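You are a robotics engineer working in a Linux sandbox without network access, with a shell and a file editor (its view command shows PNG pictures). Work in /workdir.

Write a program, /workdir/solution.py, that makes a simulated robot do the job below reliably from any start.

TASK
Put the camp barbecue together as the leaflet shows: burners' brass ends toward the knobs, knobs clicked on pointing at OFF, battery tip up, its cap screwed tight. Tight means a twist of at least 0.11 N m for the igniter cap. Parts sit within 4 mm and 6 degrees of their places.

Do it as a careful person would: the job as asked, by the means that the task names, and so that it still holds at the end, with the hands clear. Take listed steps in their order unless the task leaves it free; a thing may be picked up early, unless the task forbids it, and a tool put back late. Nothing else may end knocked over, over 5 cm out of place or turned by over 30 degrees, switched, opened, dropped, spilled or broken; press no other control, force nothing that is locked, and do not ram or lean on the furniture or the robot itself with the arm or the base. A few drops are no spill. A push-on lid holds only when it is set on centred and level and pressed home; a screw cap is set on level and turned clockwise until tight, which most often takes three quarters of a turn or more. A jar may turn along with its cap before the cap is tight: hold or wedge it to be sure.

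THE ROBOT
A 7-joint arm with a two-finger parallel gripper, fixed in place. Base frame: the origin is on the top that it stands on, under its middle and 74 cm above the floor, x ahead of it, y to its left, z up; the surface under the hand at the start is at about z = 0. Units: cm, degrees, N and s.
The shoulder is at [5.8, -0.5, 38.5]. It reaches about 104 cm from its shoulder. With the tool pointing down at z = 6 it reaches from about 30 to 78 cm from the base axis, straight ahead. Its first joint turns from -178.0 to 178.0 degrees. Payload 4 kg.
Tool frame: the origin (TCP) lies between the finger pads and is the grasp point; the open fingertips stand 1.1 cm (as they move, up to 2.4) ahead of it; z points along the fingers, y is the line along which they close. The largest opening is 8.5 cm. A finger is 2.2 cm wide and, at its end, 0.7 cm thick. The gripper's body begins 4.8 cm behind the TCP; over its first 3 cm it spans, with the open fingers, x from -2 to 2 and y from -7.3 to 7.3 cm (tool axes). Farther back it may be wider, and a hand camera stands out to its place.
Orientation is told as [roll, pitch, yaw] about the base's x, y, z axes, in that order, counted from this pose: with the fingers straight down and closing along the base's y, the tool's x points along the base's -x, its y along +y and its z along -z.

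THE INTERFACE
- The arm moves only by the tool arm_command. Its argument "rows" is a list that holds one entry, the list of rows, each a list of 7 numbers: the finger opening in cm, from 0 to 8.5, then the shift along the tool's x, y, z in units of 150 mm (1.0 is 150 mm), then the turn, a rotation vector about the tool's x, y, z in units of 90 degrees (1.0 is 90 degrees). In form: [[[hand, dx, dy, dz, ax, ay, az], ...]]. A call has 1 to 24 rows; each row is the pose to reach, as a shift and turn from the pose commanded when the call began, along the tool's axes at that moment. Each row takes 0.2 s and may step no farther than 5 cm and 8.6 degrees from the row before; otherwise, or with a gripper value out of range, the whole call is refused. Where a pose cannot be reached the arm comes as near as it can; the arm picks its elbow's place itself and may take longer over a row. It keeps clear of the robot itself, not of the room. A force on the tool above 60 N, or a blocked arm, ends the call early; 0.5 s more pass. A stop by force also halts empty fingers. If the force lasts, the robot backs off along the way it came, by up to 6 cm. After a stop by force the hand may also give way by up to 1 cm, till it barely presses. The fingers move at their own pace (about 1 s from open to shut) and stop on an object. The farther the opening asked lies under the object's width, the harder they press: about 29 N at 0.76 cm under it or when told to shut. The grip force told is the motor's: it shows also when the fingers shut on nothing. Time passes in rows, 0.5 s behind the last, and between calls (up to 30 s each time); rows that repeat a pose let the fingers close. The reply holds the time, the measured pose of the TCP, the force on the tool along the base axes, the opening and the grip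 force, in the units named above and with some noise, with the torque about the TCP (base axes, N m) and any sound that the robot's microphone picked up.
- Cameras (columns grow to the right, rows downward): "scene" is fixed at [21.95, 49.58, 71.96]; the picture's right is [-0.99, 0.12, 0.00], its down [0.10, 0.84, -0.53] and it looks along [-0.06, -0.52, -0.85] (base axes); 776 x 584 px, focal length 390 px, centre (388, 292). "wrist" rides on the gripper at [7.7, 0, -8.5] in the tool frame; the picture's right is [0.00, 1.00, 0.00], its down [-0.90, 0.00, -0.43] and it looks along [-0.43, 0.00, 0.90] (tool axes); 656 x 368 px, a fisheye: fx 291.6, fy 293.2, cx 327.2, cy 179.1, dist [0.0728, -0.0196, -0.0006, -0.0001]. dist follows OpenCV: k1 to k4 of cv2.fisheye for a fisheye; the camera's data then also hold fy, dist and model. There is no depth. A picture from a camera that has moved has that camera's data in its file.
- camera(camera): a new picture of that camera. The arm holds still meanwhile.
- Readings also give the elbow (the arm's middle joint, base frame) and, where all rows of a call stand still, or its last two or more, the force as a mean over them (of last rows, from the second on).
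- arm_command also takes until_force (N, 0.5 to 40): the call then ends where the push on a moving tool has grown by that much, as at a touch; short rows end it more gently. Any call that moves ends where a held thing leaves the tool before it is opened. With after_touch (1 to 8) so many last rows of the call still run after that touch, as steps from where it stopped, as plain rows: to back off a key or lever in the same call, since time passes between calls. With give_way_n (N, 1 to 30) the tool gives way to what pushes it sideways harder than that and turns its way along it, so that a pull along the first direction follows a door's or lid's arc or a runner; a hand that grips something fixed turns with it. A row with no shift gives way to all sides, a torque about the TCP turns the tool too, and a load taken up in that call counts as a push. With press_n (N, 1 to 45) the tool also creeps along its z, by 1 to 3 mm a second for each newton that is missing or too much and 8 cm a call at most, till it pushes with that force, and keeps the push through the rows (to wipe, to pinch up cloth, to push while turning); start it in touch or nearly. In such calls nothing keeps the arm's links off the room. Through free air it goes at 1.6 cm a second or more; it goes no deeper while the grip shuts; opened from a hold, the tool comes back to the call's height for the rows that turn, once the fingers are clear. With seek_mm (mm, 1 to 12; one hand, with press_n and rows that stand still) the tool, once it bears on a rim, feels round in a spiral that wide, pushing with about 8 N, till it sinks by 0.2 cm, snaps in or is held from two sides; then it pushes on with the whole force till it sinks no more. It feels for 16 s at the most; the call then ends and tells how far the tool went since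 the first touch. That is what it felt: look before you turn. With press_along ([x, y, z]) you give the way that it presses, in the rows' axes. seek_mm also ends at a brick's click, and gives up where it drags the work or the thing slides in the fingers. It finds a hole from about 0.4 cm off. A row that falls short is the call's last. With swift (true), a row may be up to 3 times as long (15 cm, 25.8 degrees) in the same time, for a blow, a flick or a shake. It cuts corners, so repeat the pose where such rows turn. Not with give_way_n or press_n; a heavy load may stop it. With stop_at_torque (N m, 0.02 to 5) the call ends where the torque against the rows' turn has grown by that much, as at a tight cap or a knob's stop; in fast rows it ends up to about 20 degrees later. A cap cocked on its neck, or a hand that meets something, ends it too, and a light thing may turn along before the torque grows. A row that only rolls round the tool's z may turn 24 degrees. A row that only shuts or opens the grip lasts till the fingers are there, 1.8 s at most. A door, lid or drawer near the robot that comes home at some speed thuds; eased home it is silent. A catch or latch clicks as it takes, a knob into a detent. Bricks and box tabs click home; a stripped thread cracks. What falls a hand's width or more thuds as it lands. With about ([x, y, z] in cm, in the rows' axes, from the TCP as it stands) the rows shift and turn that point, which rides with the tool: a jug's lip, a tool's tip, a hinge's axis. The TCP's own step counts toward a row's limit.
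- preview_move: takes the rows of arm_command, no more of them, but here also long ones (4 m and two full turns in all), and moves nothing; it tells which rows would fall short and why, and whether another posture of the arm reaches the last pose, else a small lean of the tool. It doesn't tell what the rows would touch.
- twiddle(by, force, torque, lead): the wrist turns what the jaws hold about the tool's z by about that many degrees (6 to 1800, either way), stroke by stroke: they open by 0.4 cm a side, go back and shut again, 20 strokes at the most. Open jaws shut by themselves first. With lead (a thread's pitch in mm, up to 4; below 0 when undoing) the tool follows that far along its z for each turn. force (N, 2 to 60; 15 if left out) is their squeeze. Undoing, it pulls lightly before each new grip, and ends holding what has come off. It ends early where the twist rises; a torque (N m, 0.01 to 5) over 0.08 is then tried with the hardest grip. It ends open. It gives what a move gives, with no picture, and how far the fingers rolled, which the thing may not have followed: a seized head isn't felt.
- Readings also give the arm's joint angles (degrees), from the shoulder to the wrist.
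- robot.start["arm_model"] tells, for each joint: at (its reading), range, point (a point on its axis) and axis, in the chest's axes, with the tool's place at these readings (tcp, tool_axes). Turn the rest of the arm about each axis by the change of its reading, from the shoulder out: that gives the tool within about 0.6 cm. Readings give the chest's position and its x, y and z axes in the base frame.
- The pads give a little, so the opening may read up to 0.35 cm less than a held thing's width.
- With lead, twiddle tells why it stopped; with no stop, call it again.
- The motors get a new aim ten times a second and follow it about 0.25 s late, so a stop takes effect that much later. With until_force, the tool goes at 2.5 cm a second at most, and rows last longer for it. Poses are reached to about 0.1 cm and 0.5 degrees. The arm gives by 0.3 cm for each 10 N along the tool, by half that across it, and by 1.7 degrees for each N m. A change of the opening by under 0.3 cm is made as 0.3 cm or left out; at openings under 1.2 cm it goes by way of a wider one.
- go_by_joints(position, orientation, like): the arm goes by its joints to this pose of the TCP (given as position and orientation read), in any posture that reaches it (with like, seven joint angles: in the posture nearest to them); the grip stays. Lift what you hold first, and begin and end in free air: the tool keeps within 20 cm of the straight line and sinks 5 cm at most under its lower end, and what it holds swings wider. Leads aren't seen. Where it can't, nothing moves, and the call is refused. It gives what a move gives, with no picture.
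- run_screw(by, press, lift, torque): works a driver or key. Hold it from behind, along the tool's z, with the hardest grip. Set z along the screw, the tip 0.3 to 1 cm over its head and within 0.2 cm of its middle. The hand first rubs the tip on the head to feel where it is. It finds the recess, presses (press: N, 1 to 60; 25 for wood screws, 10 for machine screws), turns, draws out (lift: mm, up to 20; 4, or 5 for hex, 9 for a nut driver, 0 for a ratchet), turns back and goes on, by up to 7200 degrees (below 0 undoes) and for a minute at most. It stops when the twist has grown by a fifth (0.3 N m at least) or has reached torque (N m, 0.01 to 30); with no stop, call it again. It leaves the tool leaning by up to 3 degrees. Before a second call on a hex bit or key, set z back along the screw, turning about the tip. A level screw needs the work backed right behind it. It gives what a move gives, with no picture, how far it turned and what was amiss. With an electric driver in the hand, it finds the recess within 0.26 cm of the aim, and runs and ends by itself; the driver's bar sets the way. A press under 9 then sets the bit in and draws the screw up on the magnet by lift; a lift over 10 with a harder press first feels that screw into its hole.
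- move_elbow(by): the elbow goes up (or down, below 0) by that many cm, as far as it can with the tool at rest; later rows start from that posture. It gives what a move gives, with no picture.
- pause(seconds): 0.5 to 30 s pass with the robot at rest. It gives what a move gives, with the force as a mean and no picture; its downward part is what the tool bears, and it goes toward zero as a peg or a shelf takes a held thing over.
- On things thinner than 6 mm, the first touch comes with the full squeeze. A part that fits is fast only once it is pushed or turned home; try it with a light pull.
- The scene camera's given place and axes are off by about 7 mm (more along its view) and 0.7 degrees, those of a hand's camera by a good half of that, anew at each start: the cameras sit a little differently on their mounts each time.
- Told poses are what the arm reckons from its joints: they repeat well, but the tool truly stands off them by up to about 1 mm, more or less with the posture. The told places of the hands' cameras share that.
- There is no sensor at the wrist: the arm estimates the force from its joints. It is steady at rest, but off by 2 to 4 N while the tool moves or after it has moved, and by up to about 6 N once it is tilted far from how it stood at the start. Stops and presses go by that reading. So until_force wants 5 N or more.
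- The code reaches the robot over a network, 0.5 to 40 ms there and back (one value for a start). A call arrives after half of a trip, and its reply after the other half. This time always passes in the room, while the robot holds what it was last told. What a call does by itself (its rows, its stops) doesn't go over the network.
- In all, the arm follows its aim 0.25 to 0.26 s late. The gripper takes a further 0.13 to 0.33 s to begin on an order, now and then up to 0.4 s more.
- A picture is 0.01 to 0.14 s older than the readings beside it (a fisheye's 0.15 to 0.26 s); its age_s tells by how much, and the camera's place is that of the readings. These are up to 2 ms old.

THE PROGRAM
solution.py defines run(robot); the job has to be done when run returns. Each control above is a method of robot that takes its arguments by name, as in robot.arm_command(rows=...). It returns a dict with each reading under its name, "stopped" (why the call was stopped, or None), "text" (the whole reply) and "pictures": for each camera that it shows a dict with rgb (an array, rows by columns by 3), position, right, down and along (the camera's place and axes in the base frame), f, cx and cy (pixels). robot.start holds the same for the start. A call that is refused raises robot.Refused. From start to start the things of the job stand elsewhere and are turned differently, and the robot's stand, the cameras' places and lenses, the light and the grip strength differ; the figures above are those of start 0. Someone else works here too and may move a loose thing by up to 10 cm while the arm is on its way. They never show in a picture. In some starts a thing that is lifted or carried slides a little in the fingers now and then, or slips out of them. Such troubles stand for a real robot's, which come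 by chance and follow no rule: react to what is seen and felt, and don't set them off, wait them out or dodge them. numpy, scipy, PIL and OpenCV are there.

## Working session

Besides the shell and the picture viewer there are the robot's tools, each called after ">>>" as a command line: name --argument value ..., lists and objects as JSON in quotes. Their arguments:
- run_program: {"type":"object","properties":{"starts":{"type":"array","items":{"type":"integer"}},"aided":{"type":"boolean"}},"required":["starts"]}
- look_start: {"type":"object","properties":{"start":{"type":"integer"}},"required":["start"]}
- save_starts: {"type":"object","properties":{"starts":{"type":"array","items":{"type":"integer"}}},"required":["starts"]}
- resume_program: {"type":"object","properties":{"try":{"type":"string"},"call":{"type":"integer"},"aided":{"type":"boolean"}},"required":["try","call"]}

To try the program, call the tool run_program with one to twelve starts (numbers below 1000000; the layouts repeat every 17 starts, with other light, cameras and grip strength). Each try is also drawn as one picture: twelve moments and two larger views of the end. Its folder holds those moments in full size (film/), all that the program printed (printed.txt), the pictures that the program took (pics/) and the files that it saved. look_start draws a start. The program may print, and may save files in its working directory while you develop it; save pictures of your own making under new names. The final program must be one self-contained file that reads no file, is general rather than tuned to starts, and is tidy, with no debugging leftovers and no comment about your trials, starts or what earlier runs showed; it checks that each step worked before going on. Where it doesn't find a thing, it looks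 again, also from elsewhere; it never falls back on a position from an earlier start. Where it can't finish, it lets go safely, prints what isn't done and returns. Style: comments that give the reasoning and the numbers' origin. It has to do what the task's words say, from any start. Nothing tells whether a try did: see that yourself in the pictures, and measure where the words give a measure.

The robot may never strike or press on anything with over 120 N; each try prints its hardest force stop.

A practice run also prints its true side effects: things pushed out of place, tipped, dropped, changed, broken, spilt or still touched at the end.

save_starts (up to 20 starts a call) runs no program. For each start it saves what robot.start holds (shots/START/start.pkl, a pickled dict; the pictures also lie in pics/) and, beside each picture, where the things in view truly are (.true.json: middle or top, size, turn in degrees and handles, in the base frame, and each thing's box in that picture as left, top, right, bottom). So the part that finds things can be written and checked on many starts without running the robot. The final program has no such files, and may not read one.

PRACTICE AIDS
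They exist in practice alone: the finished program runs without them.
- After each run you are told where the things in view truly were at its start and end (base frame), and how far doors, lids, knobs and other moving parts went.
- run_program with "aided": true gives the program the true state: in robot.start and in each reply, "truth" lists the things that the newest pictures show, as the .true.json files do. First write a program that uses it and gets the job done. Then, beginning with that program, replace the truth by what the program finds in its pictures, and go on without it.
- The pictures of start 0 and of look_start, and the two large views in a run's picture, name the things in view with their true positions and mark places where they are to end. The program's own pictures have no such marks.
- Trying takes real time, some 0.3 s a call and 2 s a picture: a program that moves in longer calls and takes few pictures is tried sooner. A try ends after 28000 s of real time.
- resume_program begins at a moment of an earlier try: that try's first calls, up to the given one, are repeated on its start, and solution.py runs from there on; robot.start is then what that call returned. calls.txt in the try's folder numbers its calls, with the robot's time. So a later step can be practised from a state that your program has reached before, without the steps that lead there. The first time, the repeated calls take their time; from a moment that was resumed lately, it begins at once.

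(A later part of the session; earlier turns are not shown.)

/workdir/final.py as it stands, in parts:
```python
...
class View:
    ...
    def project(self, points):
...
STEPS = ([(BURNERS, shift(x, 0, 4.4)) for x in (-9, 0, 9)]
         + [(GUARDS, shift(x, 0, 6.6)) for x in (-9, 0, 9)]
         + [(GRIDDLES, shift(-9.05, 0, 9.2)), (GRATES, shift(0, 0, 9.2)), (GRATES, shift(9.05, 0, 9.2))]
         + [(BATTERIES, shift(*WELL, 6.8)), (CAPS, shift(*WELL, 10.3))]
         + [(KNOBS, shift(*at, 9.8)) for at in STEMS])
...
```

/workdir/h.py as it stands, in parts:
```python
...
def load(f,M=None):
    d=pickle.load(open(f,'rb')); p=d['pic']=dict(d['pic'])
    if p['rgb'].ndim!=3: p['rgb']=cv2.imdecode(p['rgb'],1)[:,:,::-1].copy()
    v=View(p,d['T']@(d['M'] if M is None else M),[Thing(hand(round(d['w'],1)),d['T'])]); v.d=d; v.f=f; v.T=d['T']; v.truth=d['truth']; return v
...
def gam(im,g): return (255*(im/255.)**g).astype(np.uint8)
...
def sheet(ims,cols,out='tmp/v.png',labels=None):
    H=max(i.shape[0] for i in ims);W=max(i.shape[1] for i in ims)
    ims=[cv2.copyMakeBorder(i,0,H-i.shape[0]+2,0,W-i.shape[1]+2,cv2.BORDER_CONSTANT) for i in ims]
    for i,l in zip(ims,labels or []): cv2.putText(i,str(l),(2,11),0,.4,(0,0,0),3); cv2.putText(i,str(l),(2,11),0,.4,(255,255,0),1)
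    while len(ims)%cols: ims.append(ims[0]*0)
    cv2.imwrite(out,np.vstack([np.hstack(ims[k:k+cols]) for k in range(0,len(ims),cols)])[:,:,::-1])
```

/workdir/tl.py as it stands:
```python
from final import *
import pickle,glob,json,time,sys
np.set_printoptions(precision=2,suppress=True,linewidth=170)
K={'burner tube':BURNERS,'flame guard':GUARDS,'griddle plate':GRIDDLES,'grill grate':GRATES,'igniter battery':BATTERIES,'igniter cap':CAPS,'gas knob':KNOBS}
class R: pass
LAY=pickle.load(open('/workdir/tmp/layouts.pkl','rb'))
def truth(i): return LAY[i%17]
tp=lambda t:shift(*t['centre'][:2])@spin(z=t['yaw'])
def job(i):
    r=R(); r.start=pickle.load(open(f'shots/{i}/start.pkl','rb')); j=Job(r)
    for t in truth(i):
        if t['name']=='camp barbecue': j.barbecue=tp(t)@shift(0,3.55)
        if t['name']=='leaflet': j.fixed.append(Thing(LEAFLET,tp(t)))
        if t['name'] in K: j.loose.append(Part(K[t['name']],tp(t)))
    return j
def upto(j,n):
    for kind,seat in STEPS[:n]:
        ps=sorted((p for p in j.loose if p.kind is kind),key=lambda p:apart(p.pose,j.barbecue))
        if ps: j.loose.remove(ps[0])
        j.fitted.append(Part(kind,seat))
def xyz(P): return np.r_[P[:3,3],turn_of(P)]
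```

>>> run_program --starts '[17,18,19,20,21,24,25,26,27,29,30,31]' --aided true

```text
start 17: the program ran to its end; ended at 687 s after 447 calls; force stops 0; side effects: none; picture: runs/032_start17/film.png
truly, at the start (base frame, cm): camp barbecue middle [46.3, -6.5, 5.5], turned 136.0 degrees; burner tube middle [36.9, 20.3, 0.8], turned 131.0 degrees; burner tube middle [45.3, 29.6, 0.8], turned -137.0 degrees; burner tube middle [34.8, 24.6, 0.8], turned 135.0 degrees; flame guard middle [28.4, 29.4, 1.1], turned 129.0 degrees; flame guard middle [22.5, 33.5, 1.1], turned 133.0 degrees; flame guard middle [9.0, 39.8, 1.1], turned -105.0 degrees; griddle plate middle [72.5, -13.8, 1.1], turned 135.0 degrees; grill grate middle [74.5, -27.3, 0.6], turned 129.0 degrees; grill grate middle [85.2, -40.3, 0.6], turned -105.0 degrees; igniter battery middle [25.0, 12.4, 2.5], turned 77.0 degrees; gas knob middle [70.0, -0.4, 1.4], turned 151.0 degrees; gas knob middle [62.5, 6.1, 1.4], turned 121.0 degrees; gas knob middle [58.5, 11.6, 1.4], turned 149.0 degrees; igniter cap middle [51.4, 17.7, 1.5], turned 66.0 degrees; battery block middle [30.1, 9.6, 1.1], turned 135.0 degrees
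truly, at the end (base frame, cm): camp barbecue middle [46.3, -6.5, 5.5], turned 136.0 degrees; burner tube middle [37.4, -2.7, 5.2], turned 137.0 degrees; burner tube middle [50.3, -15.2, 5.2], turned 136.0 degrees; burner tube middle [43.9, -9.0, 5.2], turned 136.0 degrees; flame guard middle [50.3, -15.4, 7.7], turned 136.0 degrees; flame guard middle [43.8, -9.0, 7.7], turned 136.0 degrees; flame guard middle [35.2, -4.8, 8.9], turned -44.0 degrees; griddle plate middle [68.0, -17.2, 1.1], turned 45.0 degrees; grill grate middle [75.7, -28.4, 0.6], turned 133.0 degrees; grill grate middle [85.2, -40.3, 0.6], turned -105.0 degrees; igniter battery middle [43.8, 8.0, 12.1], turned 135.0 degrees; gas knob middle [70.0, -0.4, 1.4], turned 151.0 degrees; gas knob middle [57.7, -0.7, 11.0], turned 130.0 degrees; gas knob middle [56.4, 9.0, 1.4], turned 154.0 degrees; igniter cap middle [51.4, 17.7, 1.5], turned 66.0 degrees; leaflet middle [51.8, -52.7, 13.3], turned 124.0 degrees

start 18: the program ran to its end; ended at 598 s after 409 calls; force stops 0; side effects: none; picture: runs/032_start18/film.png
truly, at the start (base frame, cm): camp barbecue middle [49.2, -3.7, 5.5], turned 132.0 degrees; burner tube middle [43.3, 20.1, 0.8], turned 142.0 degrees; burner tube middle [41.2, 25.3, 0.8], turned 134.0 degrees; burner tube middle [34.9, 25.9, 0.8], turned 131.0 degrees; flame guard middle [30.8, 31.6, 1.1], turned 137.0 degrees; flame guard middle [18.9, 36.0, 1.1], turned 105.0 degrees; flame guard middle [12.4, 46.0, 1.1], turned 128.0 degrees; griddle plate middle [75.4, -12.4, 1.1], turned 135.0 degrees; grill grate middle [84.2, -19.6, 0.6], turned 138.0 degrees; grill grate middle [95.5, -28.7, 0.6], turned -40.0 degrees; igniter battery middle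 [36.1, 11.3, 2.5], turned -150.0 degrees; gas knob middle [74.1, 4.6, 1.4], turned -33.0 degrees; gas knob middle [67.6, 10.2, 1.4], turned 131.0 degrees; gas knob middle [55.0, 16.2, 1.4], turned -27.0 degrees; igniter cap middle [61.6, 20.4, 1.5], turned 159.0 degrees; battery block middle [33.6, 13.1, 1.1], turned 135.0 degrees
truly, at the end (base frame, cm): camp barbecue middle [49.2, -3.7, 5.5], turned 132.0 degrees; burner tube middle [40.6, 0.5, 5.2], turned 132.0 degrees; burner tube middle [46.7, -6.1, 5.2], turned 132.0 degrees; burner tube middle [52.6, -12.7, 5.2], turned 132.0 degrees; flame guard middle [54.7, -10.6, 8.9], turned 133.0 degrees; flame guard middle [44.4, 3.3, 8.8], turned -138.0 degrees; flame guard middle [12.4, 46.0, 1.1], turned 128.0 degrees; griddle plate middle [76.4, -9.8, 1.1], turned 49.0 degrees; grill grate middle [85.1, -20.4, 0.6], turned 138.0 degrees; grill grate middle [95.5, -28.7, 0.6], turned -40.0 degrees; igniter battery middle [47.6, 13.5, 10.3], turned -47.0 degrees; gas knob middle [74.1, 4.6, 1.4], turned -33.0 degrees; gas knob middle [59.0, -0.3, 11.3], turned 127.0 degrees; gas knob middle [62.6, -1.3, 11.0], turned 114.0 degrees; igniter cap middle [61.6, 20.4, 1.5], turned 159.0 degrees; leaflet middle [71.7, -45.2, 13.3], turned 133.0 degrees

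start 19: the program ran to its end; ended at 510 s after 339 calls; force stops 0; side effects: cb plate0 was dropped, not set down; cb tamer1 was dropped, not set down; cb tamer0 was dropped, not set down; picture: runs/032_start19/film.png
truly, at the start (base frame, cm): camp barbecue middle [48.3, -4.5, 5.5], turned 133.0 degrees; burner tube middle [42.5, 19.6, 0.8], turned 141.0 degrees; burner tube middle [37.7, 21.7, 0.8], turned 134.0 degrees; burner tube middle [37.2, 26.6, 0.8], turned 134.0 degrees; flame guard middle [26.4, 25.7, 1.1], turned 146.0 degrees; flame guard middle [21.3, 34.5, 1.1], turned 136.0 degrees; flame guard middle [14.5, 45.4, 1.1], turned 73.0 degrees; griddle plate middle [71.6, -16.1, 1.1], turned 132.0 degrees; grill grate middle [80.5, -25.7, 0.6], turned 139.0 degrees; grill grate middle [87.6, -44.4, 0.6], turned -155.0 degrees; igniter battery middle [26.5, 2.3, 2.5], turned 112.0 degrees; gas knob middle [72.7, -2.0, 1.4], turned 75.0 degrees; gas knob middle [64.6, 5.3, 1.4], turned -69.0 degrees; gas knob middle [57.7, 11.1, 1.4], turned -65.0 degrees; igniter cap middle [54.7, 16.5, 1.5], turned 31.0 degrees; battery block middle [30.1, 9.5, 1.1], turned 135.0 degrees
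truly, at the end (base frame, cm): camp barbecue middle [48.3, -4.5, 5.5], turned 133.0 degrees; burner tube middle [51.9, -13.6, 5.2], turned 133.0 degrees; burner tube middle [45.7, -7.0, 5.2], turned 133.0 degrees; burner tube middle [40.3, 3.4, 7.6], turned -37.0 degrees; flame guard middle [38.4, 19.9, 1.1], turned 145.0 degrees; flame guard middle [25.3, 28.6, 1.1], turned 103.0 degrees; flame guard middle [14.5, 45.4, 1.1], turned 73.0 degrees; griddle plate middle [67.6, -17.8, 1.1], turned 154.0 degrees; grill grate middle [80.5, -25.7, 0.6], turned 139.0 degrees; grill grate middle [87.6, -44.4, 0.6], turned -155.0 degrees; igniter battery middle [26.5, 2.3, 2.5], turned 112.0 degrees; gas knob middle [72.7, -2.0, 1.4], turned 75.0 degrees; gas knob middle [64.6, 5.3, 1.4], turned -69.0 degrees; gas knob middle [57.7, 8.3, 1.4], turned -7.0 degrees; igniter cap middle [54.7, 16.5, 1.5], turned 31.0 degrees; leaflet middle [54.7, -51.7, 13.3], turned 134.0 degrees

start 20: the program ran to its end; ended at 527 s after 347 calls; force stops 0; side effects: none; picture: runs/032_start20/film.png
truly, at the start (base frame, cm): camp barbecue middle [47.1, 1.8, 5.5], turned 135.0 degrees; burner tube middle [39.9, 24.1, 0.8], turned 133.0 degrees; burner tube middle [37.7, 28.8, 0.8], turned 134.0 degrees; burner tube middle [30.8, 29.6, 0.8], turned 145.0 degrees; flame guard middle [21.9, 31.7, 1.1], turned 144.0 degrees; flame guard middle [6.8, 40.5, 1.1], turned 14.0 degrees; flame guard middle [17.7, 55.1, 1.1], turned 59.0 degrees; griddle plate middle [67.9, -10.4, 1.1], turned 132.0 degrees; grill grate middle [78.6, -23.6, 0.6], turned 134.0 degrees; grill grate middle [94.8, -29.7, 0.6], turned -19.0 degrees; igniter battery middle [26.5,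 10.5, 2.5], turned 179.0 degrees; gas knob middle [69.4, 5.5, 1.4], turned 152.0 degrees; gas knob middle [63.4, 14.8, 1.4], turned 18.0 degrees; gas knob middle [55.6, 17.0, 1.4], turned 130.0 degrees; igniter cap middle [48.6, 23.7, 1.5], turned 124.0 degrees; battery block middle [30.0, 16.6, 1.1], turned 135.0 degrees
truly, at the end (base frame, cm): camp barbecue middle [47.1, 1.8, 5.5], turned 135.0 degrees; burner tube middle [37.1, 6.8, 4.9], turned 144.0 degrees; burner tube middle [50.9, -7.0, 5.2], turned 135.0 degrees; burner tube middle [45.6, 12.0, 11.2], turned 138.0 degrees; flame guard middle [26.4, 22.7, 1.1], turned 88.0 degrees; flame guard middle [6.8, 40.5, 1.1], turned 14.0 degrees; flame guard middle [17.7, 55.1, 1.1], turned 59.0 degrees; griddle plate middle [67.8, -8.7, 5.3], turned 115.0 degrees; grill grate middle [78.6, -23.6, 0.6], turned 134.0 degrees; grill grate middle [94.8, -29.7, 0.6], turned -19.0 degrees; igniter battery middle [26.5, 10.5, 2.5], turned 179.0 degrees; gas knob middle [69.4, 5.5, 1.4], turned 152.0 degrees; gas knob middle [63.4, 14.8, 1.4], turned 18.0 degrees; gas knob middle [55.6, 17.0, 1.4], turned 124.0 degrees; igniter cap middle [34.7, 33.2, 1.5], turned 55.0 degrees; leaflet middle [53.9, -41.7, 13.3], turned 138.0 degrees

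start 21: the program ran to its end; ended at 566 s after 383 calls; force stops 0; side effects: none; picture: runs/032_start21/film.png
truly, at the start (base frame, cm): camp barbecue middle [47.1, 1.8, 5.5], turned 135.0 degrees; burner tube middle [43.7, 26.8, 0.8], turned 136.0 degrees; burner tube middle [35.7, 27.3, 0.8], turned 131.0 degrees; burner tube middle [34.1, 33.3, 0.8], turned 142.0 degrees; flame guard middle [29.8, 37.5, 1.1], turned 134.0 degrees; flame guard middle [20.8, 44.5, 1.1], turned 138.0 degrees; flame guard middle [7.7, 51.7, 1.1], turned -26.0 degrees; griddle plate middle [72.5, -6.7, 1.1], turned 135.0 degrees; grill grate middle [76.2, -20.8, 0.6], turned -53.0 degrees; grill grate middle [90.3, -36.3, 0.6], turned -67.0 degrees; igniter battery middle [24.5, 22.0, 2.5], turned -56.0 degrees; gas knob middle [68.6, 4.8, 1.4], turned 103.0 degrees; gas knob middle [63.5, 12.9, 1.4], turned -119.0 degrees; gas knob middle [62.2, 19.7, 1.4], turned 128.0 degrees; igniter cap middle [53.5, 19.9, 1.5], turned -70.0 degrees
truly, at the end (base frame, cm): camp barbecue middle [47.1, 1.9, 5.5], turned 135.0 degrees; burner tube middle [38.1, 5.7, 5.2], turned 135.0 degrees; burner tube middle [50.9, -7.0, 5.2], turned 135.0 degrees; burner tube middle [44.6, -0.6, 5.2], turned 135.0 degrees; flame guard middle [42.9, -1.0, 7.0], turned -165.0 degrees; flame guard middle [41.5, 4.2, 7.8], turned -164.0 degrees; flame guard middle [27.2, 27.6, 1.1], turned -167.0 degrees; griddle plate middle [71.9, -6.8, 1.1], turned 91.0 degrees; grill grate middle [76.2, -20.8, 0.6], turned -53.0 degrees; grill grate middle [90.3, -36.3, 0.6], turned -67.0 degrees; igniter battery middle [25.1, 18.9, 0.7], turned 10.0 degrees; gas knob middle [66.7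, 6.0, 1.3], turned -146.0 degrees; gas knob middle [63.5, 12.9, 1.4], turned -119.0 degrees; gas knob middle [62.2, 19.7, 1.4], turned 128.0 degrees; igniter cap middle [53.5, 19.9, 1.5], turned -70.0 degrees; leaflet middle [60.2, -42.8, 13.3], turned 131.0 degrees

start 24: the program ran to its end; ended at 537 s after 355 calls; force stops 0; side effects: none; picture: runs/032_start24/film.png
truly, at the start (base frame, cm): camp barbecue middle [46.1, -6.7, 5.5], turned 136.0 degrees; burner tube middle [38.3, 17.9, 0.8], turned 141.0 degrees; burner tube middle [40.0, 33.5, 0.8], turned -143.0 degrees; burner tube middle [28.6, 18.1, 0.8], turned -57.0 degrees; flame guard middle [25.9, 26.8, 1.1], turned 142.0 degrees; flame guard middle [24.0, 34.7, 1.1], turned 135.0 degrees; flame guard middle [8.9, 41.1, 1.1], turned 116.0 degrees; griddle plate middle [67.3, -19.8, 1.1], turned 139.0 degrees; grill grate middle [82.0, -24.6, 0.6], turned 133.0 degrees; grill grate middle [88.2, -37.5, 0.6], turned 150.0 degrees; igniter battery middle [24.4, 5.8, 2.5], turned 155.0 degrees; gas knob middle [68.3, -4.5, 1.4], turned 153.0 degrees; gas knob middle [65.5, 5.8, 1.4], turned 103.0 degrees; gas knob middle [55.3, 12.0, 1.4], turned 180.0 degrees; igniter cap middle [47.8, 17.1, 1.5], turned -95.0 degrees; battery block middle [30.1, 9.6, 1.1], turned 135.0 degrees
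truly, at the end (base frame, cm): camp barbecue middle [46.1, -6.7, 5.5], turned 136.0 degrees; burner tube middle [50.1, -15.4, 5.2], turned 136.0 degrees; burner tube middle [40.3, -4.2, 5.3], turned 8.0 degrees; burner tube middle [44.6, 4.7, 11.2], turned 178.0 degrees; flame guard middle [25.9, 26.8, 1.1], turned 142.0 degrees; flame guard middle [24.0, 34.7, 1.1], turned 135.0 degrees; flame guard middle [8.9, 41.1, 1.1], turned 116.0 degrees; griddle plate middle [67.0, -19.1, 1.1], turned 125.0 degrees; grill grate middle [82.0, -24.6, 0.6], turned 133.0 degrees; grill grate middle [88.2, -37.5, 0.6], turned 150.0 degrees; igniter battery middle [40.6, 6.3, 12.9], turned 157.0 degrees; gas knob middle [58.5, -2.9, 11.0], turned 140.0 degrees; gas knob middle [65.5, 5.8, 1.4], turned 103.0 degrees; gas knob middle [61.7, -12.9, 1.5], turned -96.0 degrees; igniter cap middle [47.8, 17.1, 1.5], turned -95.0 degrees; leaflet middle [66.6, -49.8, 13.3], turned 132.0 degrees

start 25: the program ran to its end; ended at 490 s after 322 calls; force stops 0; side effects: none; picture: runs/032_start25/film.png
truly, at the start (base frame, cm): camp barbecue middle [44.4, 5.8, 5.5], turned 133.0 degrees; burner tube middle [37.8, 28.6, 0.8], turned 136.0 degrees; burner tube middle [33.2, 31.2, 0.8], turned 137.0 degrees; burner tube middle [28.4, 35.5, 0.8], turned -26.0 degrees; flame guard middle [24.4, 42.2, 1.1], turned 134.0 degrees; flame guard middle [14.1, 42.4, 1.1], turned 133.0 degrees; flame guard middle [6.7, 52.9, 1.1], turned 165.0 degrees; griddle plate middle [66.0, -6.8, 1.1], turned 131.0 degrees; grill grate middle [79.8, -14.1, 0.6], turned 134.0 degrees; grill grate middle [88.4, -27.6, 0.6], turned 171.0 degrees; igniter battery middle [21.5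, 21.6, 2.5], turned 34.0 degrees; gas knob middle [68.3, 11.1, 1.4], turned 145.0 degrees; gas knob middle [61.2, 14.9, 1.4], turned 126.0 degrees; gas knob middle [55.5, 19.9, 1.4], turned -72.0 degrees; igniter cap middle [48.1, 30.4, 1.5], turned 23.0 degrees; battery block middle [26.5, 20.2, 1.1], turned 135.0 degrees
truly, at the end (base frame, cm): camp barbecue middle [44.4, 5.8, 5.5], turned 133.0 degrees; burner tube middle [38.4, 28.7, 0.8], turned 139.0 degrees; burner tube middle [46.7, 17.4, 10.8], turned 139.0 degrees; burner tube middle [44.7, 12.9, 12.8], turned 99.0 degrees; flame guard middle [31.3, 24.7, 0.9], turned 176.0 degrees; flame guard middle [23.8, 37.1, 1.1], turned 130.0 degrees; flame guard middle [6.7, 52.9, 1.1], turned 165.0 degrees; griddle plate middle [66.0, -6.8, 1.1], turned 131.0 degrees; grill grate middle [79.8, -14.1, 0.6], turned 134.0 degrees; grill grate middle [88.4, -27.6, 0.6], turned 171.0 degrees; igniter battery middle [21.2, 21.9, 2.5], turned 20.0 degrees; gas knob middle [68.3, 11.1, 1.4], turned 145.0 degrees; gas knob middle [58.3, 14.8, 1.4], turned 134.0 degrees; gas knob middle [55.5, 19.9, 1.4], turned -72.0 degrees; igniter cap middle [45.3, 23.7, 11.1], turned 42.0 degrees; leaflet middle [47.9, -40.4, 13.3], turned 131.0 degrees

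start 26: the program ran to its end; ended at 527 s after 347 calls; force stops 0; side effects: none; picture: runs/032_start26/film.png
truly, at the start (base frame, cm): camp barbecue middle [44.7, -0.7, 5.5], turned 137.0 degrees; burner tube middle [41.4, 25.1, 0.8], turned 136.0 degrees; burner tube middle [36.4, 26.5, 0.8], turned 137.0 degrees; burner tube middle [36.0, 33.8, 0.8], turned 141.0 degrees; flame guard middle [26.4, 34.4, 1.1], turned 141.0 degrees; flame guard middle [18.3, 38.7, 1.1], turned 126.0 degrees; flame guard middle [4.1, 43.2, 1.1], turned -69.0 degrees; griddle plate middle [72.5, -6.7, 1.1], turned 135.0 degrees; grill grate middle [79.4, -22.3, 0.6], turned -29.0 degrees; grill grate middle [95.3, -30.9, 0.6], turned -67.0 degrees; igniter battery middle [22.6, 17.7, 2.5], turned 105.0 degrees; gas knob middle [66.4, 3.5, 1.4], turned 46.0 degrees; gas knob middle [63.4, 15.4, 1.4], turned 70.0 degrees; gas knob middle [55.9, 16.8, 1.4], turned 167.0 degrees; igniter cap middle [47.3, 21.9, 1.5], turned 46.0 degrees; battery block middle [30.0, 16.6, 1.1], turned 135.0 degrees
truly, at the end (base frame, cm): camp barbecue middle [44.7, -0.7, 5.5], turned 137.0 degrees; burner tube middle [42.4, -3.2, 5.2], turned 137.0 degrees; burner tube middle [35.2, 6.2, 7.2], turned -43.0 degrees; burner tube middle [48.9, -9.4, 5.2], turned 137.0 degrees; flame guard middle [32.2, 19.7, 1.1], turned -154.0 degrees; flame guard middle [29.4, 17.5, 3.1], turned 126.0 degrees; flame guard middle [4.1, 43.2, 1.1], turned -69.0 degrees; griddle plate middle [72.5, -6.7, 1.1], turned 135.0 degrees; grill grate middle [79.4, -22.3, 0.6], turned -29.0 degrees; grill grate middle [95.3, -30.9, 0.6], turned -67.0 degrees; igniter battery middle [36.3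, 14.4, 2.3], turned 145.0 degrees; gas knob middle [66.4, 3.5, 1.4], turned 46.0 degrees; gas knob middle [63.4, 15.4, 1.4], turned 70.0 degrees; gas knob middle [58.1, 7.4, 1.4], turned 152.0 degrees; igniter cap middle [47.3, 21.9, 1.5], turned 46.0 degrees; leaflet middle [64.2, -39.2, 13.3], turned 140.0 degrees

start 27: the program ran to its end; ended at 528 s after 345 calls; force stops 0; side effects: cb cap on the floor; picture: runs/032_start27/film.png
truly, at the start (base frame, cm): camp barbecue middle [37.6, -8.8, 5.5], turned 133.0 degrees; burner tube middle [36.4, 20.9, 0.8], turned 138.0 degrees; burner tube middle [32.3, 24.6, 0.8], turned 134.0 degrees; burner tube middle [26.3, 26.1, 0.8], turned 130.0 degrees; flame guard middle [21.4, 30.0, 1.1], turned 134.0 degrees; flame guard middle [13.6, 33.5, 1.1], turned 127.0 degrees; flame guard middle [1.9, 39.6, 1.1], turned 104.0 degrees; griddle plate middle [65.0, -15.4, 1.1], turned 136.0 degrees; grill grate middle [71.3, -27.7, 0.6], turned 151.0 degrees; grill grate middle [85.9, -40.0, 0.6], turned -159.0 degrees; igniter battery middle [28.0, 12.5, 2.5], turned 34.0 degrees; gas knob middle [56.2, 0.9, 1.4], turned -39.0 degrees; gas knob middle [44.4, 9.7, 1.4], turned 133.0 degrees; gas knob middle [39.3, 15.0, 1.4], turned 139.0 degrees; igniter cap middle [45.9, 19.8, 1.5], turned 136.0 degrees
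truly, at the end (base frame, cm): camp barbecue middle [37.6, -8.8, 5.5], turned 133.0 degrees; burner tube middle [41.1, -17.8, 5.2], turned 133.0 degrees; burner tube middle [39.9, -0.6, 11.1], turned 175.0 degrees; burner tube middle [29.8, -2.0, 7.4], turned 150.0 degrees; flame guard middle [21.3, 30.0, 1.1], turned 134.0 degrees; flame guard middle [13.6, 33.5, 1.1], turned 127.0 degrees; flame guard middle [1.9, 39.6, 1.1], turned 104.0 degrees; griddle plate middle [65.0, -15.4, 1.1], turned 136.0 degrees; grill grate middle [71.3, -27.7, 0.6], turned 151.0 degrees; grill grate middle [85.9, -40.0, 0.6], turned -159.0 degrees; igniter battery middle [31.1, 10.2, 0.7], turned 23.0 degrees; gas knob middle [56.2, 0.9, 1.4], turned -39.0 degrees; gas knob middle [47.4, 4.1, 1.4], turned 124.0 degrees; gas knob middle [39.3, 15.0, 1.4], turned 139.0 degrees; igniter cap middle [63.7, 56.7, -72.5], turned -91.0 degrees; leaflet middle [56.5, -49.6, 13.3], turned 140.0 degrees

start 29: the program ran to its end; ended at 807 s after 520 calls; force stops 0; side effects: cb knob1 on the floor; picture: runs/032_start29/film.png
truly, at the start (base frame, cm): camp barbecue middle [41.1, -4.9, 5.5], turned 137.0 degrees; burner tube middle [32.6, 17.2, 0.8], turned 134.0 degrees; burner tube middle [31.7, 22.9, 0.8], turned 138.0 degrees; burner tube middle [28.2, 27.7, 0.8], turned 122.0 degrees; flame guard middle [22.6, 32.0, 1.1], turned 137.0 degrees; flame guard middle [13.0, 35.7, 1.1], turned 138.0 degrees; flame guard middle [4.7, 44.7, 1.1], turned -49.0 degrees; griddle plate middle [67.1, -13.2, 1.1], turned 134.0 degrees; grill grate middle [73.8, -22.1, 0.6], turned 135.0 degrees; grill grate middle [80.1, -39.6, 0.6], turned 101.0 degrees; igniter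 battery middle [18.4, -6.1, 2.5], turned -68.0 degrees; gas knob middle [63.8, -2.6, 1.4], turned 114.0 degrees; gas knob middle [57.9, 2.8, 1.4], turned 149.0 degrees; gas knob middle [49.4, 12.6, 1.4], turned 46.0 degrees; igniter cap middle [55.1, 10.2, 1.5], turned 114.0 degrees; battery block middle [23.0, 9.6, 1.1], turned 135.0 degrees
truly, at the end (base frame, cm): camp barbecue middle [41.1, -4.9, 5.5], turned 137.0 degrees; burner tube middle [32.1, -1.3, 5.2], turned 136.0 degrees; burner tube middle [38.6, -7.4, 5.2], turned 137.0 degrees; flame guard middle [45.2, -13.7, 7.7], turned 137.0 degrees; flame guard middle [38.6, -7.6, 7.7], turned 136.0 degrees; flame guard middle [32.1, -1.3, 7.7], turned -43.0 degrees; griddle plate middle [42.7, -8.9, 10.6], turned -14.0 degrees; grill grate middle [48.5, -8.1, 12.4], turned 150.0 degrees; grill grate middle [80.1, -39.6, 0.6], turned 101.0 degrees; gas knob middle [63.9, -3.1, 1.4], turned 115.0 degrees; gas knob middle [49.9, 12.8, 1.4], turned 58.0 degrees; igniter cap middle [48.0, 9.0, 1.5], turned -57.0 degrees; leaflet middle [54.8, -52.1, 13.3], turned 144.0 degrees

start 30: the program ran to its end; ended at 489 s after 321 calls; force stops 0; side effects: none; picture: runs/032_start30/film.png
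truly, at the start (base frame, cm): camp barbecue middle [37.7, -6.3, 5.5], turned 134.0 degrees; burner tube middle [39.8, 28.8, 0.8], turned 43.0 degrees; burner tube middle [31.8, 21.7, 0.8], turned -56.0 degrees; burner tube middle [24.5, 23.4, 0.8], turned 137.0 degrees; flame guard middle [16.9, 24.4, 1.1], turned 137.0 degrees; flame guard middle [9.1, 30.8, 1.1], turned 123.0 degrees; flame guard middle [5.1, 41.5, 1.1], turned -31.0 degrees; griddle plate middle [64.3, -13.7, 1.1], turned 130.0 degrees; grill grate middle [74.1, -21.4, 0.6], turned 144.0 degrees; grill grate middle [87.7, -38.0, 0.6], turned -96.0 degrees; igniter battery middle [18.8, 13.2, 2.5], turned 147.0 degrees; gas knob middle [58.9, -2.9, 1.4], turned 167.0 degrees; gas knob middle [57.2, 7.4, 1.4], turned -37.0 degrees; gas knob middle [53.5, 2.7, 1.4], turned -47.0 degrees; igniter cap middle [45.8, 13.2, 1.5], turned 155.0 degrees; battery block middle [23.0, 9.6, 1.1], turned 135.0 degrees
truly, at the end (base frame, cm): camp barbecue middle [37.7, -6.3, 5.5], turned 134.0 degrees; burner tube middle [36.6, 16.5, 0.8], turned -84.0 degrees; burner tube middle [41.4, -15.2, 5.2], turned 134.0 degrees; burner tube middle [35.2, -8.7, 5.2], turned 134.0 degrees; flame guard middle [16.9, 24.4, 1.1], turned 137.0 degrees; flame guard middle [23.4, 33.7, 1.1], turned 60.0 degrees; flame guard middle [5.1, 41.5, 1.1], turned -31.0 degrees; griddle plate middle [58.2, -20.4, 1.1], turned 129.0 degrees; grill grate middle [74.1, -21.4, 0.6], turned 144.0 degrees; grill grate middle [87.7, -38.0, 0.6], turned -96.0 degrees; igniter battery middle [18.8, 13.2, 2.5], turned 147.0 degrees; gas knob middle [58.9, -2.9, 1.4], turned 167.0 degrees; gas knob middle [55.1, -2.1, 1.7], turned -7.0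 degrees; gas knob middle [42.8, 2.1, 11.3], turned 132.0 degrees; igniter cap middle [45.8, 13.2, 1.5], turned 155.0 degrees; leaflet middle [56.8, -50.3, 13.3], turned 135.0 degrees

start 31: the program ran to its end; ended at 750 s after 491 calls; force stops 0; side effects: cb knob1 on the floor; picture: runs/032_start31/film.png
truly, at the start (base frame, cm): camp barbecue middle [38.9, -6.2, 5.5], turned 135.0 degrees; burner tube middle [33.9, 17.8, 0.8], turned 138.0 degrees; burner tube middle [33.0, 23.8, 0.8], turned 135.0 degrees; burner tube middle [27.4, 27.6, 0.8], turned 128.0 degrees; flame guard middle [19.2, 28.6, 1.1], turned 135.0 degrees; flame guard middle [15.4, 35.2, 1.1], turned 129.0 degrees; flame guard middle [-0.2, 37.8, 1.1], turned 80.0 degrees; griddle plate middle [66.5, -11.1, 1.1], turned 136.0 degrees; grill grate middle [69.5, -27.5, 0.6], turned 141.0 degrees; grill grate middle [90.0, -35.1, 0.6], turned -155.0 degrees; igniter battery middle [16.8, -8.1, 2.5], turned -163.0 degrees; gas knob middle [57.4, 0.2, 1.4], turned -104.0 degrees; gas knob middle [56.1, 10.9, 1.4], turned -135.0 degrees; gas knob middle [52.5, 15.3, 1.4], turned 52.0 degrees; igniter cap middle [45.7, 14.5, 1.5], turned 145.0 degrees; leaflet middle [58.1, -46.7, 13.3], turned 135.0 degrees
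truly, at the end (base frame, cm): camp barbecue middle [38.9, -6.2, 5.5], turned 135.0 degrees; burner tube middle [30.1, -2.4, 5.2], turned 135.0 degrees; burner tube middle [36.4, -8.8, 5.2], turned 135.0 degrees; flame guard middle [42.6, -15.0, 7.7], turned 135.0 degrees; flame guard middle [36.4, -8.7, 7.7], turned 135.0 degrees; flame guard middle [29.9, -2.4, 7.7], turned -45.0 degrees; griddle plate middle [41.1, -10.5, 10.8], turned -46.0 degrees; grill grate middle [53.2, -9.5, 11.3], turned 134.0 degrees; grill grate middle [90.0, -35.1, 0.6], turned -155.0 degrees; gas knob middle [58.9, 7.1, 1.3], turned 17.0 degrees; gas knob middle [52.5, 15.3, 1.4], turned 52.0 degrees; igniter cap middle [51.9, 6.6, 1.5], turned 136.0 degrees; leaflet middle [58.1, -46.7, 13.3], turned 135.0 degrees
```

```bash
cd /workdir; for r in runs/032_*; do grep -h -E "DROP|FAILED" $r/log.txt | sed -e 's/array(//; s/  */ /g; s/DROP//' | sed "s/^/${r:14}/" ; done | cut -c1-110
```

```text
17 5 flame guard [ 9. 4.9 -179.9] ([9.1, 3. , 8.9]), -180, 24)
17 6 griddle [-21. -11.5 -86.2] ([-23. , -11. , 1.1]), -91, 0)
17 9 battery [ 11.9 -12.2 54.4] ([ 11.9, -12.2, 12.1]), -1, 0)
17 12 knob [ -4. -15.8 -4. ] ([ -4.1, -15.6, 11. ]), -6, 0)
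17 13 knob [ 3.3 -21.8 10.9] ([ 3.6, -21.7, 1.4]), 18, 0)
18 3 flame guard [-9. -5.2 0.3] ([-9.3, -3.7, 9. ]), -3, 26)
18 4 flame guard [ 9. -4.6 -96.8] ([ 8.4, -4.8, 8.8]), 89, 28)
18 6 griddle [-18.1 -15.4 -70.5] ([-22.9, -19.6, 1.1]), -84, 0)
18 9 battery [13.7 -9.9 53.8] ([ 13.8, -14.1, 10.3]), -180, 90)
18 11 knob [ -7.2 -15.1 -20.4] ([ -7.3, -15.1, 11. ]), -19, 0)
18 12 knob [ -4. -13. 0.1] ([ -4.1, -13.1, 11.3]), -6, 0)
19 2 burner [ 9. -5. 0.3] ([11.3, -3.1, 7.6]), -171, 147)
19 3 flame guard [ 27.7 -13. 10.2] ([ 24.5, -13.2, 1.1]), 11, 0)
19 4 flame guard [ 40.8 -10.1 149.7] ([39.8, -9.8, 1.1]), -31, 0)
19 6 griddle [ -22.6 -7.1 -141.7] ([-22.9, -8.2, 1.1]), 20, 0)
19 12 knob [ 2.7 -19.6 -151.1] ([ 2.8, -19.1, 1.4]), -141, 0)
20 1 burner [ 8.4 -9.5 2.3] ([ 8.4, -9.5, 11.2]), 3, 4)
20 2 burner [10.7 -1.1 -3.5] ([10.6, 0.2, 4.9]), 10, 48)
20 4 flame guard [ 32.6 -5.6 146. ] ([29.4, -3.3, 1.1]), -46, 0)
20 6 griddle [-21.7 -10.5 -23.2] ([-22. , -10.9, 5.3]), -19, 26)
20 10 igniter cap [ 14.5 -19.9 0. ] ([ 31.1, -16.6, 1.5]), -79, 90)
20 12 knob [ 4.9 -20.3 -4.3] ([ 4.9, -20.2, 1.4]), -10, 0)
21 3 flame guard [ -2.5 -0.8 -115.7] ([0.9, 1.4, 7. ]), 63, 22)
21 4 flame guard [ 5.3 -0.1 -123.8] ([ 5.6, -1.2, 7.8]), 61, 9)
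21 5 flame guard [ 32.3 -10.1 29.5] ([32.3, -7.4, 1.1]), 58, 0)
21 6 griddle [-18.6 -16.3 -58.3] ([-23.6, -15.1, 1.1]), -44, 0)
21FAILED 9 Setback('the battery is no longer where it lay')
21 11 knob [-13. -21. -33.1] ([-10.8, -20.4, 1.3]), 79, 126)
24 1 burner [ 9.4 -9.4 59.7] ([ 9. , -10.7, 11.2]), 42, 0)
24 2 burner [ 9.8 -7.8 8.7] ([ 5.9, -1.3, 5.3]), -128, 146)
24 6 griddle [-23.4 -9.2 -10.8] ([-23.6, -9.3, 1.1]), -11, 0)
24 9 battery [13. -9. 21.3] ([13. , -9. , 12.9]), 21, 0)
24 11 knob [-10.6 -13.1 0.1] ([-15.5, -10. , 1.5]), 128, 103)
24 12 knob [ -6.2 -14.8 4.2] ([ -6.2, -15. , 11. ]), 4, 0)
25 0 burner [ 6.8 -12.6 1.2] ([ 6.8, -13.3, 10.8]), 6, 6)
25 1 burner [ 5.7 -8.5 -29.7] ([ 4.9, -8.8, 12.8]), -34, 12)
25 4 flame guard [21.8 -7.5 54.9] ([22.7, -7.1, 0.9]), 43, 152)
25 5 flame guard [ 36.8 -10. 0.7] ([ 36.9, -10.1, 1.1]), -3, 0)
25 10 igniter cap [ 12.4 -16.5 16.3] ([ 12.4, -16.6, 11.1]), -91, 0)
25 13 knob [ -2.9 -20. -4.6] ([ -3. , -20. , 1.4]), 1, 0)
26 2 burner [ 9. -5. -0.1] ([11.7, -2. , 7.2]), -180, 152)
26 3 flame guard [ 19.4 -13.2 71.7] ([ 20.5, -14.8, 6. ]), -102, 39)
26 4 flame guard [ 20. -14.3 8.4] ([23.1, -9.8, 1.1]), 69, 178)
26 9 battery [17.2 -9.7 37. ] ([16.5, -8.8, 2.3]), 8, 128)
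26 11 knob [ -4.3 -18.6 15.3] ([ -4.2, -18.6, 1.4]), 15, 0)
27 1 burner [ 3.4 -10.4 0.4] ([ 4.4, -10.7, 11.1]), 46, 7)
27 2 burner [ 9.7 -6.3 -0.2] ([10.3, -2.6, 7.4]), 17, 32)
27 3 flame guard [ 39.3 -18.4 -179.4] ([ 39.4, -18.4, 1.1]), 1, 0)
27 9 battery [ 20.7 -12.7 6.7] ([ 18.3, -11.9, 0.7]), -110, 90)
27 10 igniter cap [ 12.1 -23.4 35.9] ([ 29.7, -67.6, -72.5]), 136, 90)
27 11 knob [ 2.7 -19.4 0.3] ([ 2.6, -19.6, 1.4]), -9, 0)
29 6 griddle [-9. -5.1 -0.1] ([-8.9, -4.8, 11. ]), 180, 8)
29 7 grate [-5.9 -9. 1.9] ([-6.3, -9.3, 12.6]), 3, 22)
29 9 battery [ 9.6 -8.5 -0.2] ([11.9, -4.7, 3.7]), 177, 90)
29 10 igniter cap [ 9.1 -14.4 53.3] ([ 4.6, -18.3, 1.5]), 167, 0)
29 12 knob [ -5.6 -16.4 7.6] ([ -5.2, -6. , -72.7]), -122, 126)
29 13 knob [-14.7 -20.8 -22.4] ([-15.2, -20.6, 1.4]), -21, 0)
30 2 burner [ 11.5 -15.1 -36.7] ([ 17.1, -18.6, 0.8]), 142, 180)
30 3 flame guard [ 36.7 -16.1 108.4] ([ 38.7, -21.1, 1.1]), -74, 0)
30FAILED 6 Setback('the fingers met something on their way to the griddle')
30 11 knob [ -8.1 -18.8 -69. ] ([ -9.1, -18.9, 1.7]), -141, 90)
30 13 knob [ 2.5 -13. 0.3] ([ 2.5, -13. , 11.3]), -2, 0)
31 6 griddle [-10.2 -5. -7.3] ([-8.4, -3.9, 11. ]), 155, 9)
31 7 grate [-11.8 -11.8 8.6] ([-11.5, -13.9, 11. ]), 2, 16)
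31 9 battery [12.2 14.6 -0.1] ([ 7.4, 13.8, 0.7]), -42, 90)
31FAILED 10 Setback('the fingers did not close on the igniter cap')
31 11 knob [ -5.5 -22.2 54.4] ([ -5.5, -26.1, 1.3]), -34, 126)
31 13 knob [ -7.4 -16.6 170.6] ([ -5. , -27.1, 1.3]), -119, 126)
```

```bash
cd /workdir; cat > dr.py <<'E'
from h import *
KN={k.name:k for k,_ in STEPS}
def examples():
    out=[]
    for f in sorted(glob.glob('runs/032_*/drop*.pkl')):
        d=pickle.load(open(f,'rb')); d['run']=os.path.dirname(f); d['name']=d['run'][14:]+'_'+f[-6:-4]
        if d['truth'] and d['truth']['centre'][2]>-1 and len(d['views'])>=3: out.append(d)
    return out
def views(d):
    vs=[load(glob.glob(f"{d['run']}/v{k:03d}_*.pkl")[0]) for k in d['views']]
    return vs
def crop(v,c,r=9,size=160,g=.7,im=None):
    p=v.project(np.array([c]))[0]; R=int(r*290/np.linalg.norm(v.pose[:3,3]-c))
    M=np.array([[size/2/R,0,size/2-p[0]*size/2/R],[0,size/2/R,size/2-p[1]*size/2/R]])
    return cv2.warpAffine(gam(v.picture['rgb'],g),M,(size,size),flags=cv2.INTER_CUBIC),M
E
cat > tmp/q.py <<'E'
import sys; sys.path.insert(0,'.')
from dr import *
E=[d for d in examples() if d['truth']['tilt']>3 or d['truth']['centre'][2]>3]
print(len(examples()),len(E))
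sheet([crop(views(d)[0],np.array(d['truth']['centre']),10 if KN[d['kind']].long else 4.5,180)[0] for d in E],8,labels=[d['name']+' t%d'%d['truth']['tilt'] for d in E])
E
python tmp/q.py
```

```text
63 43
```

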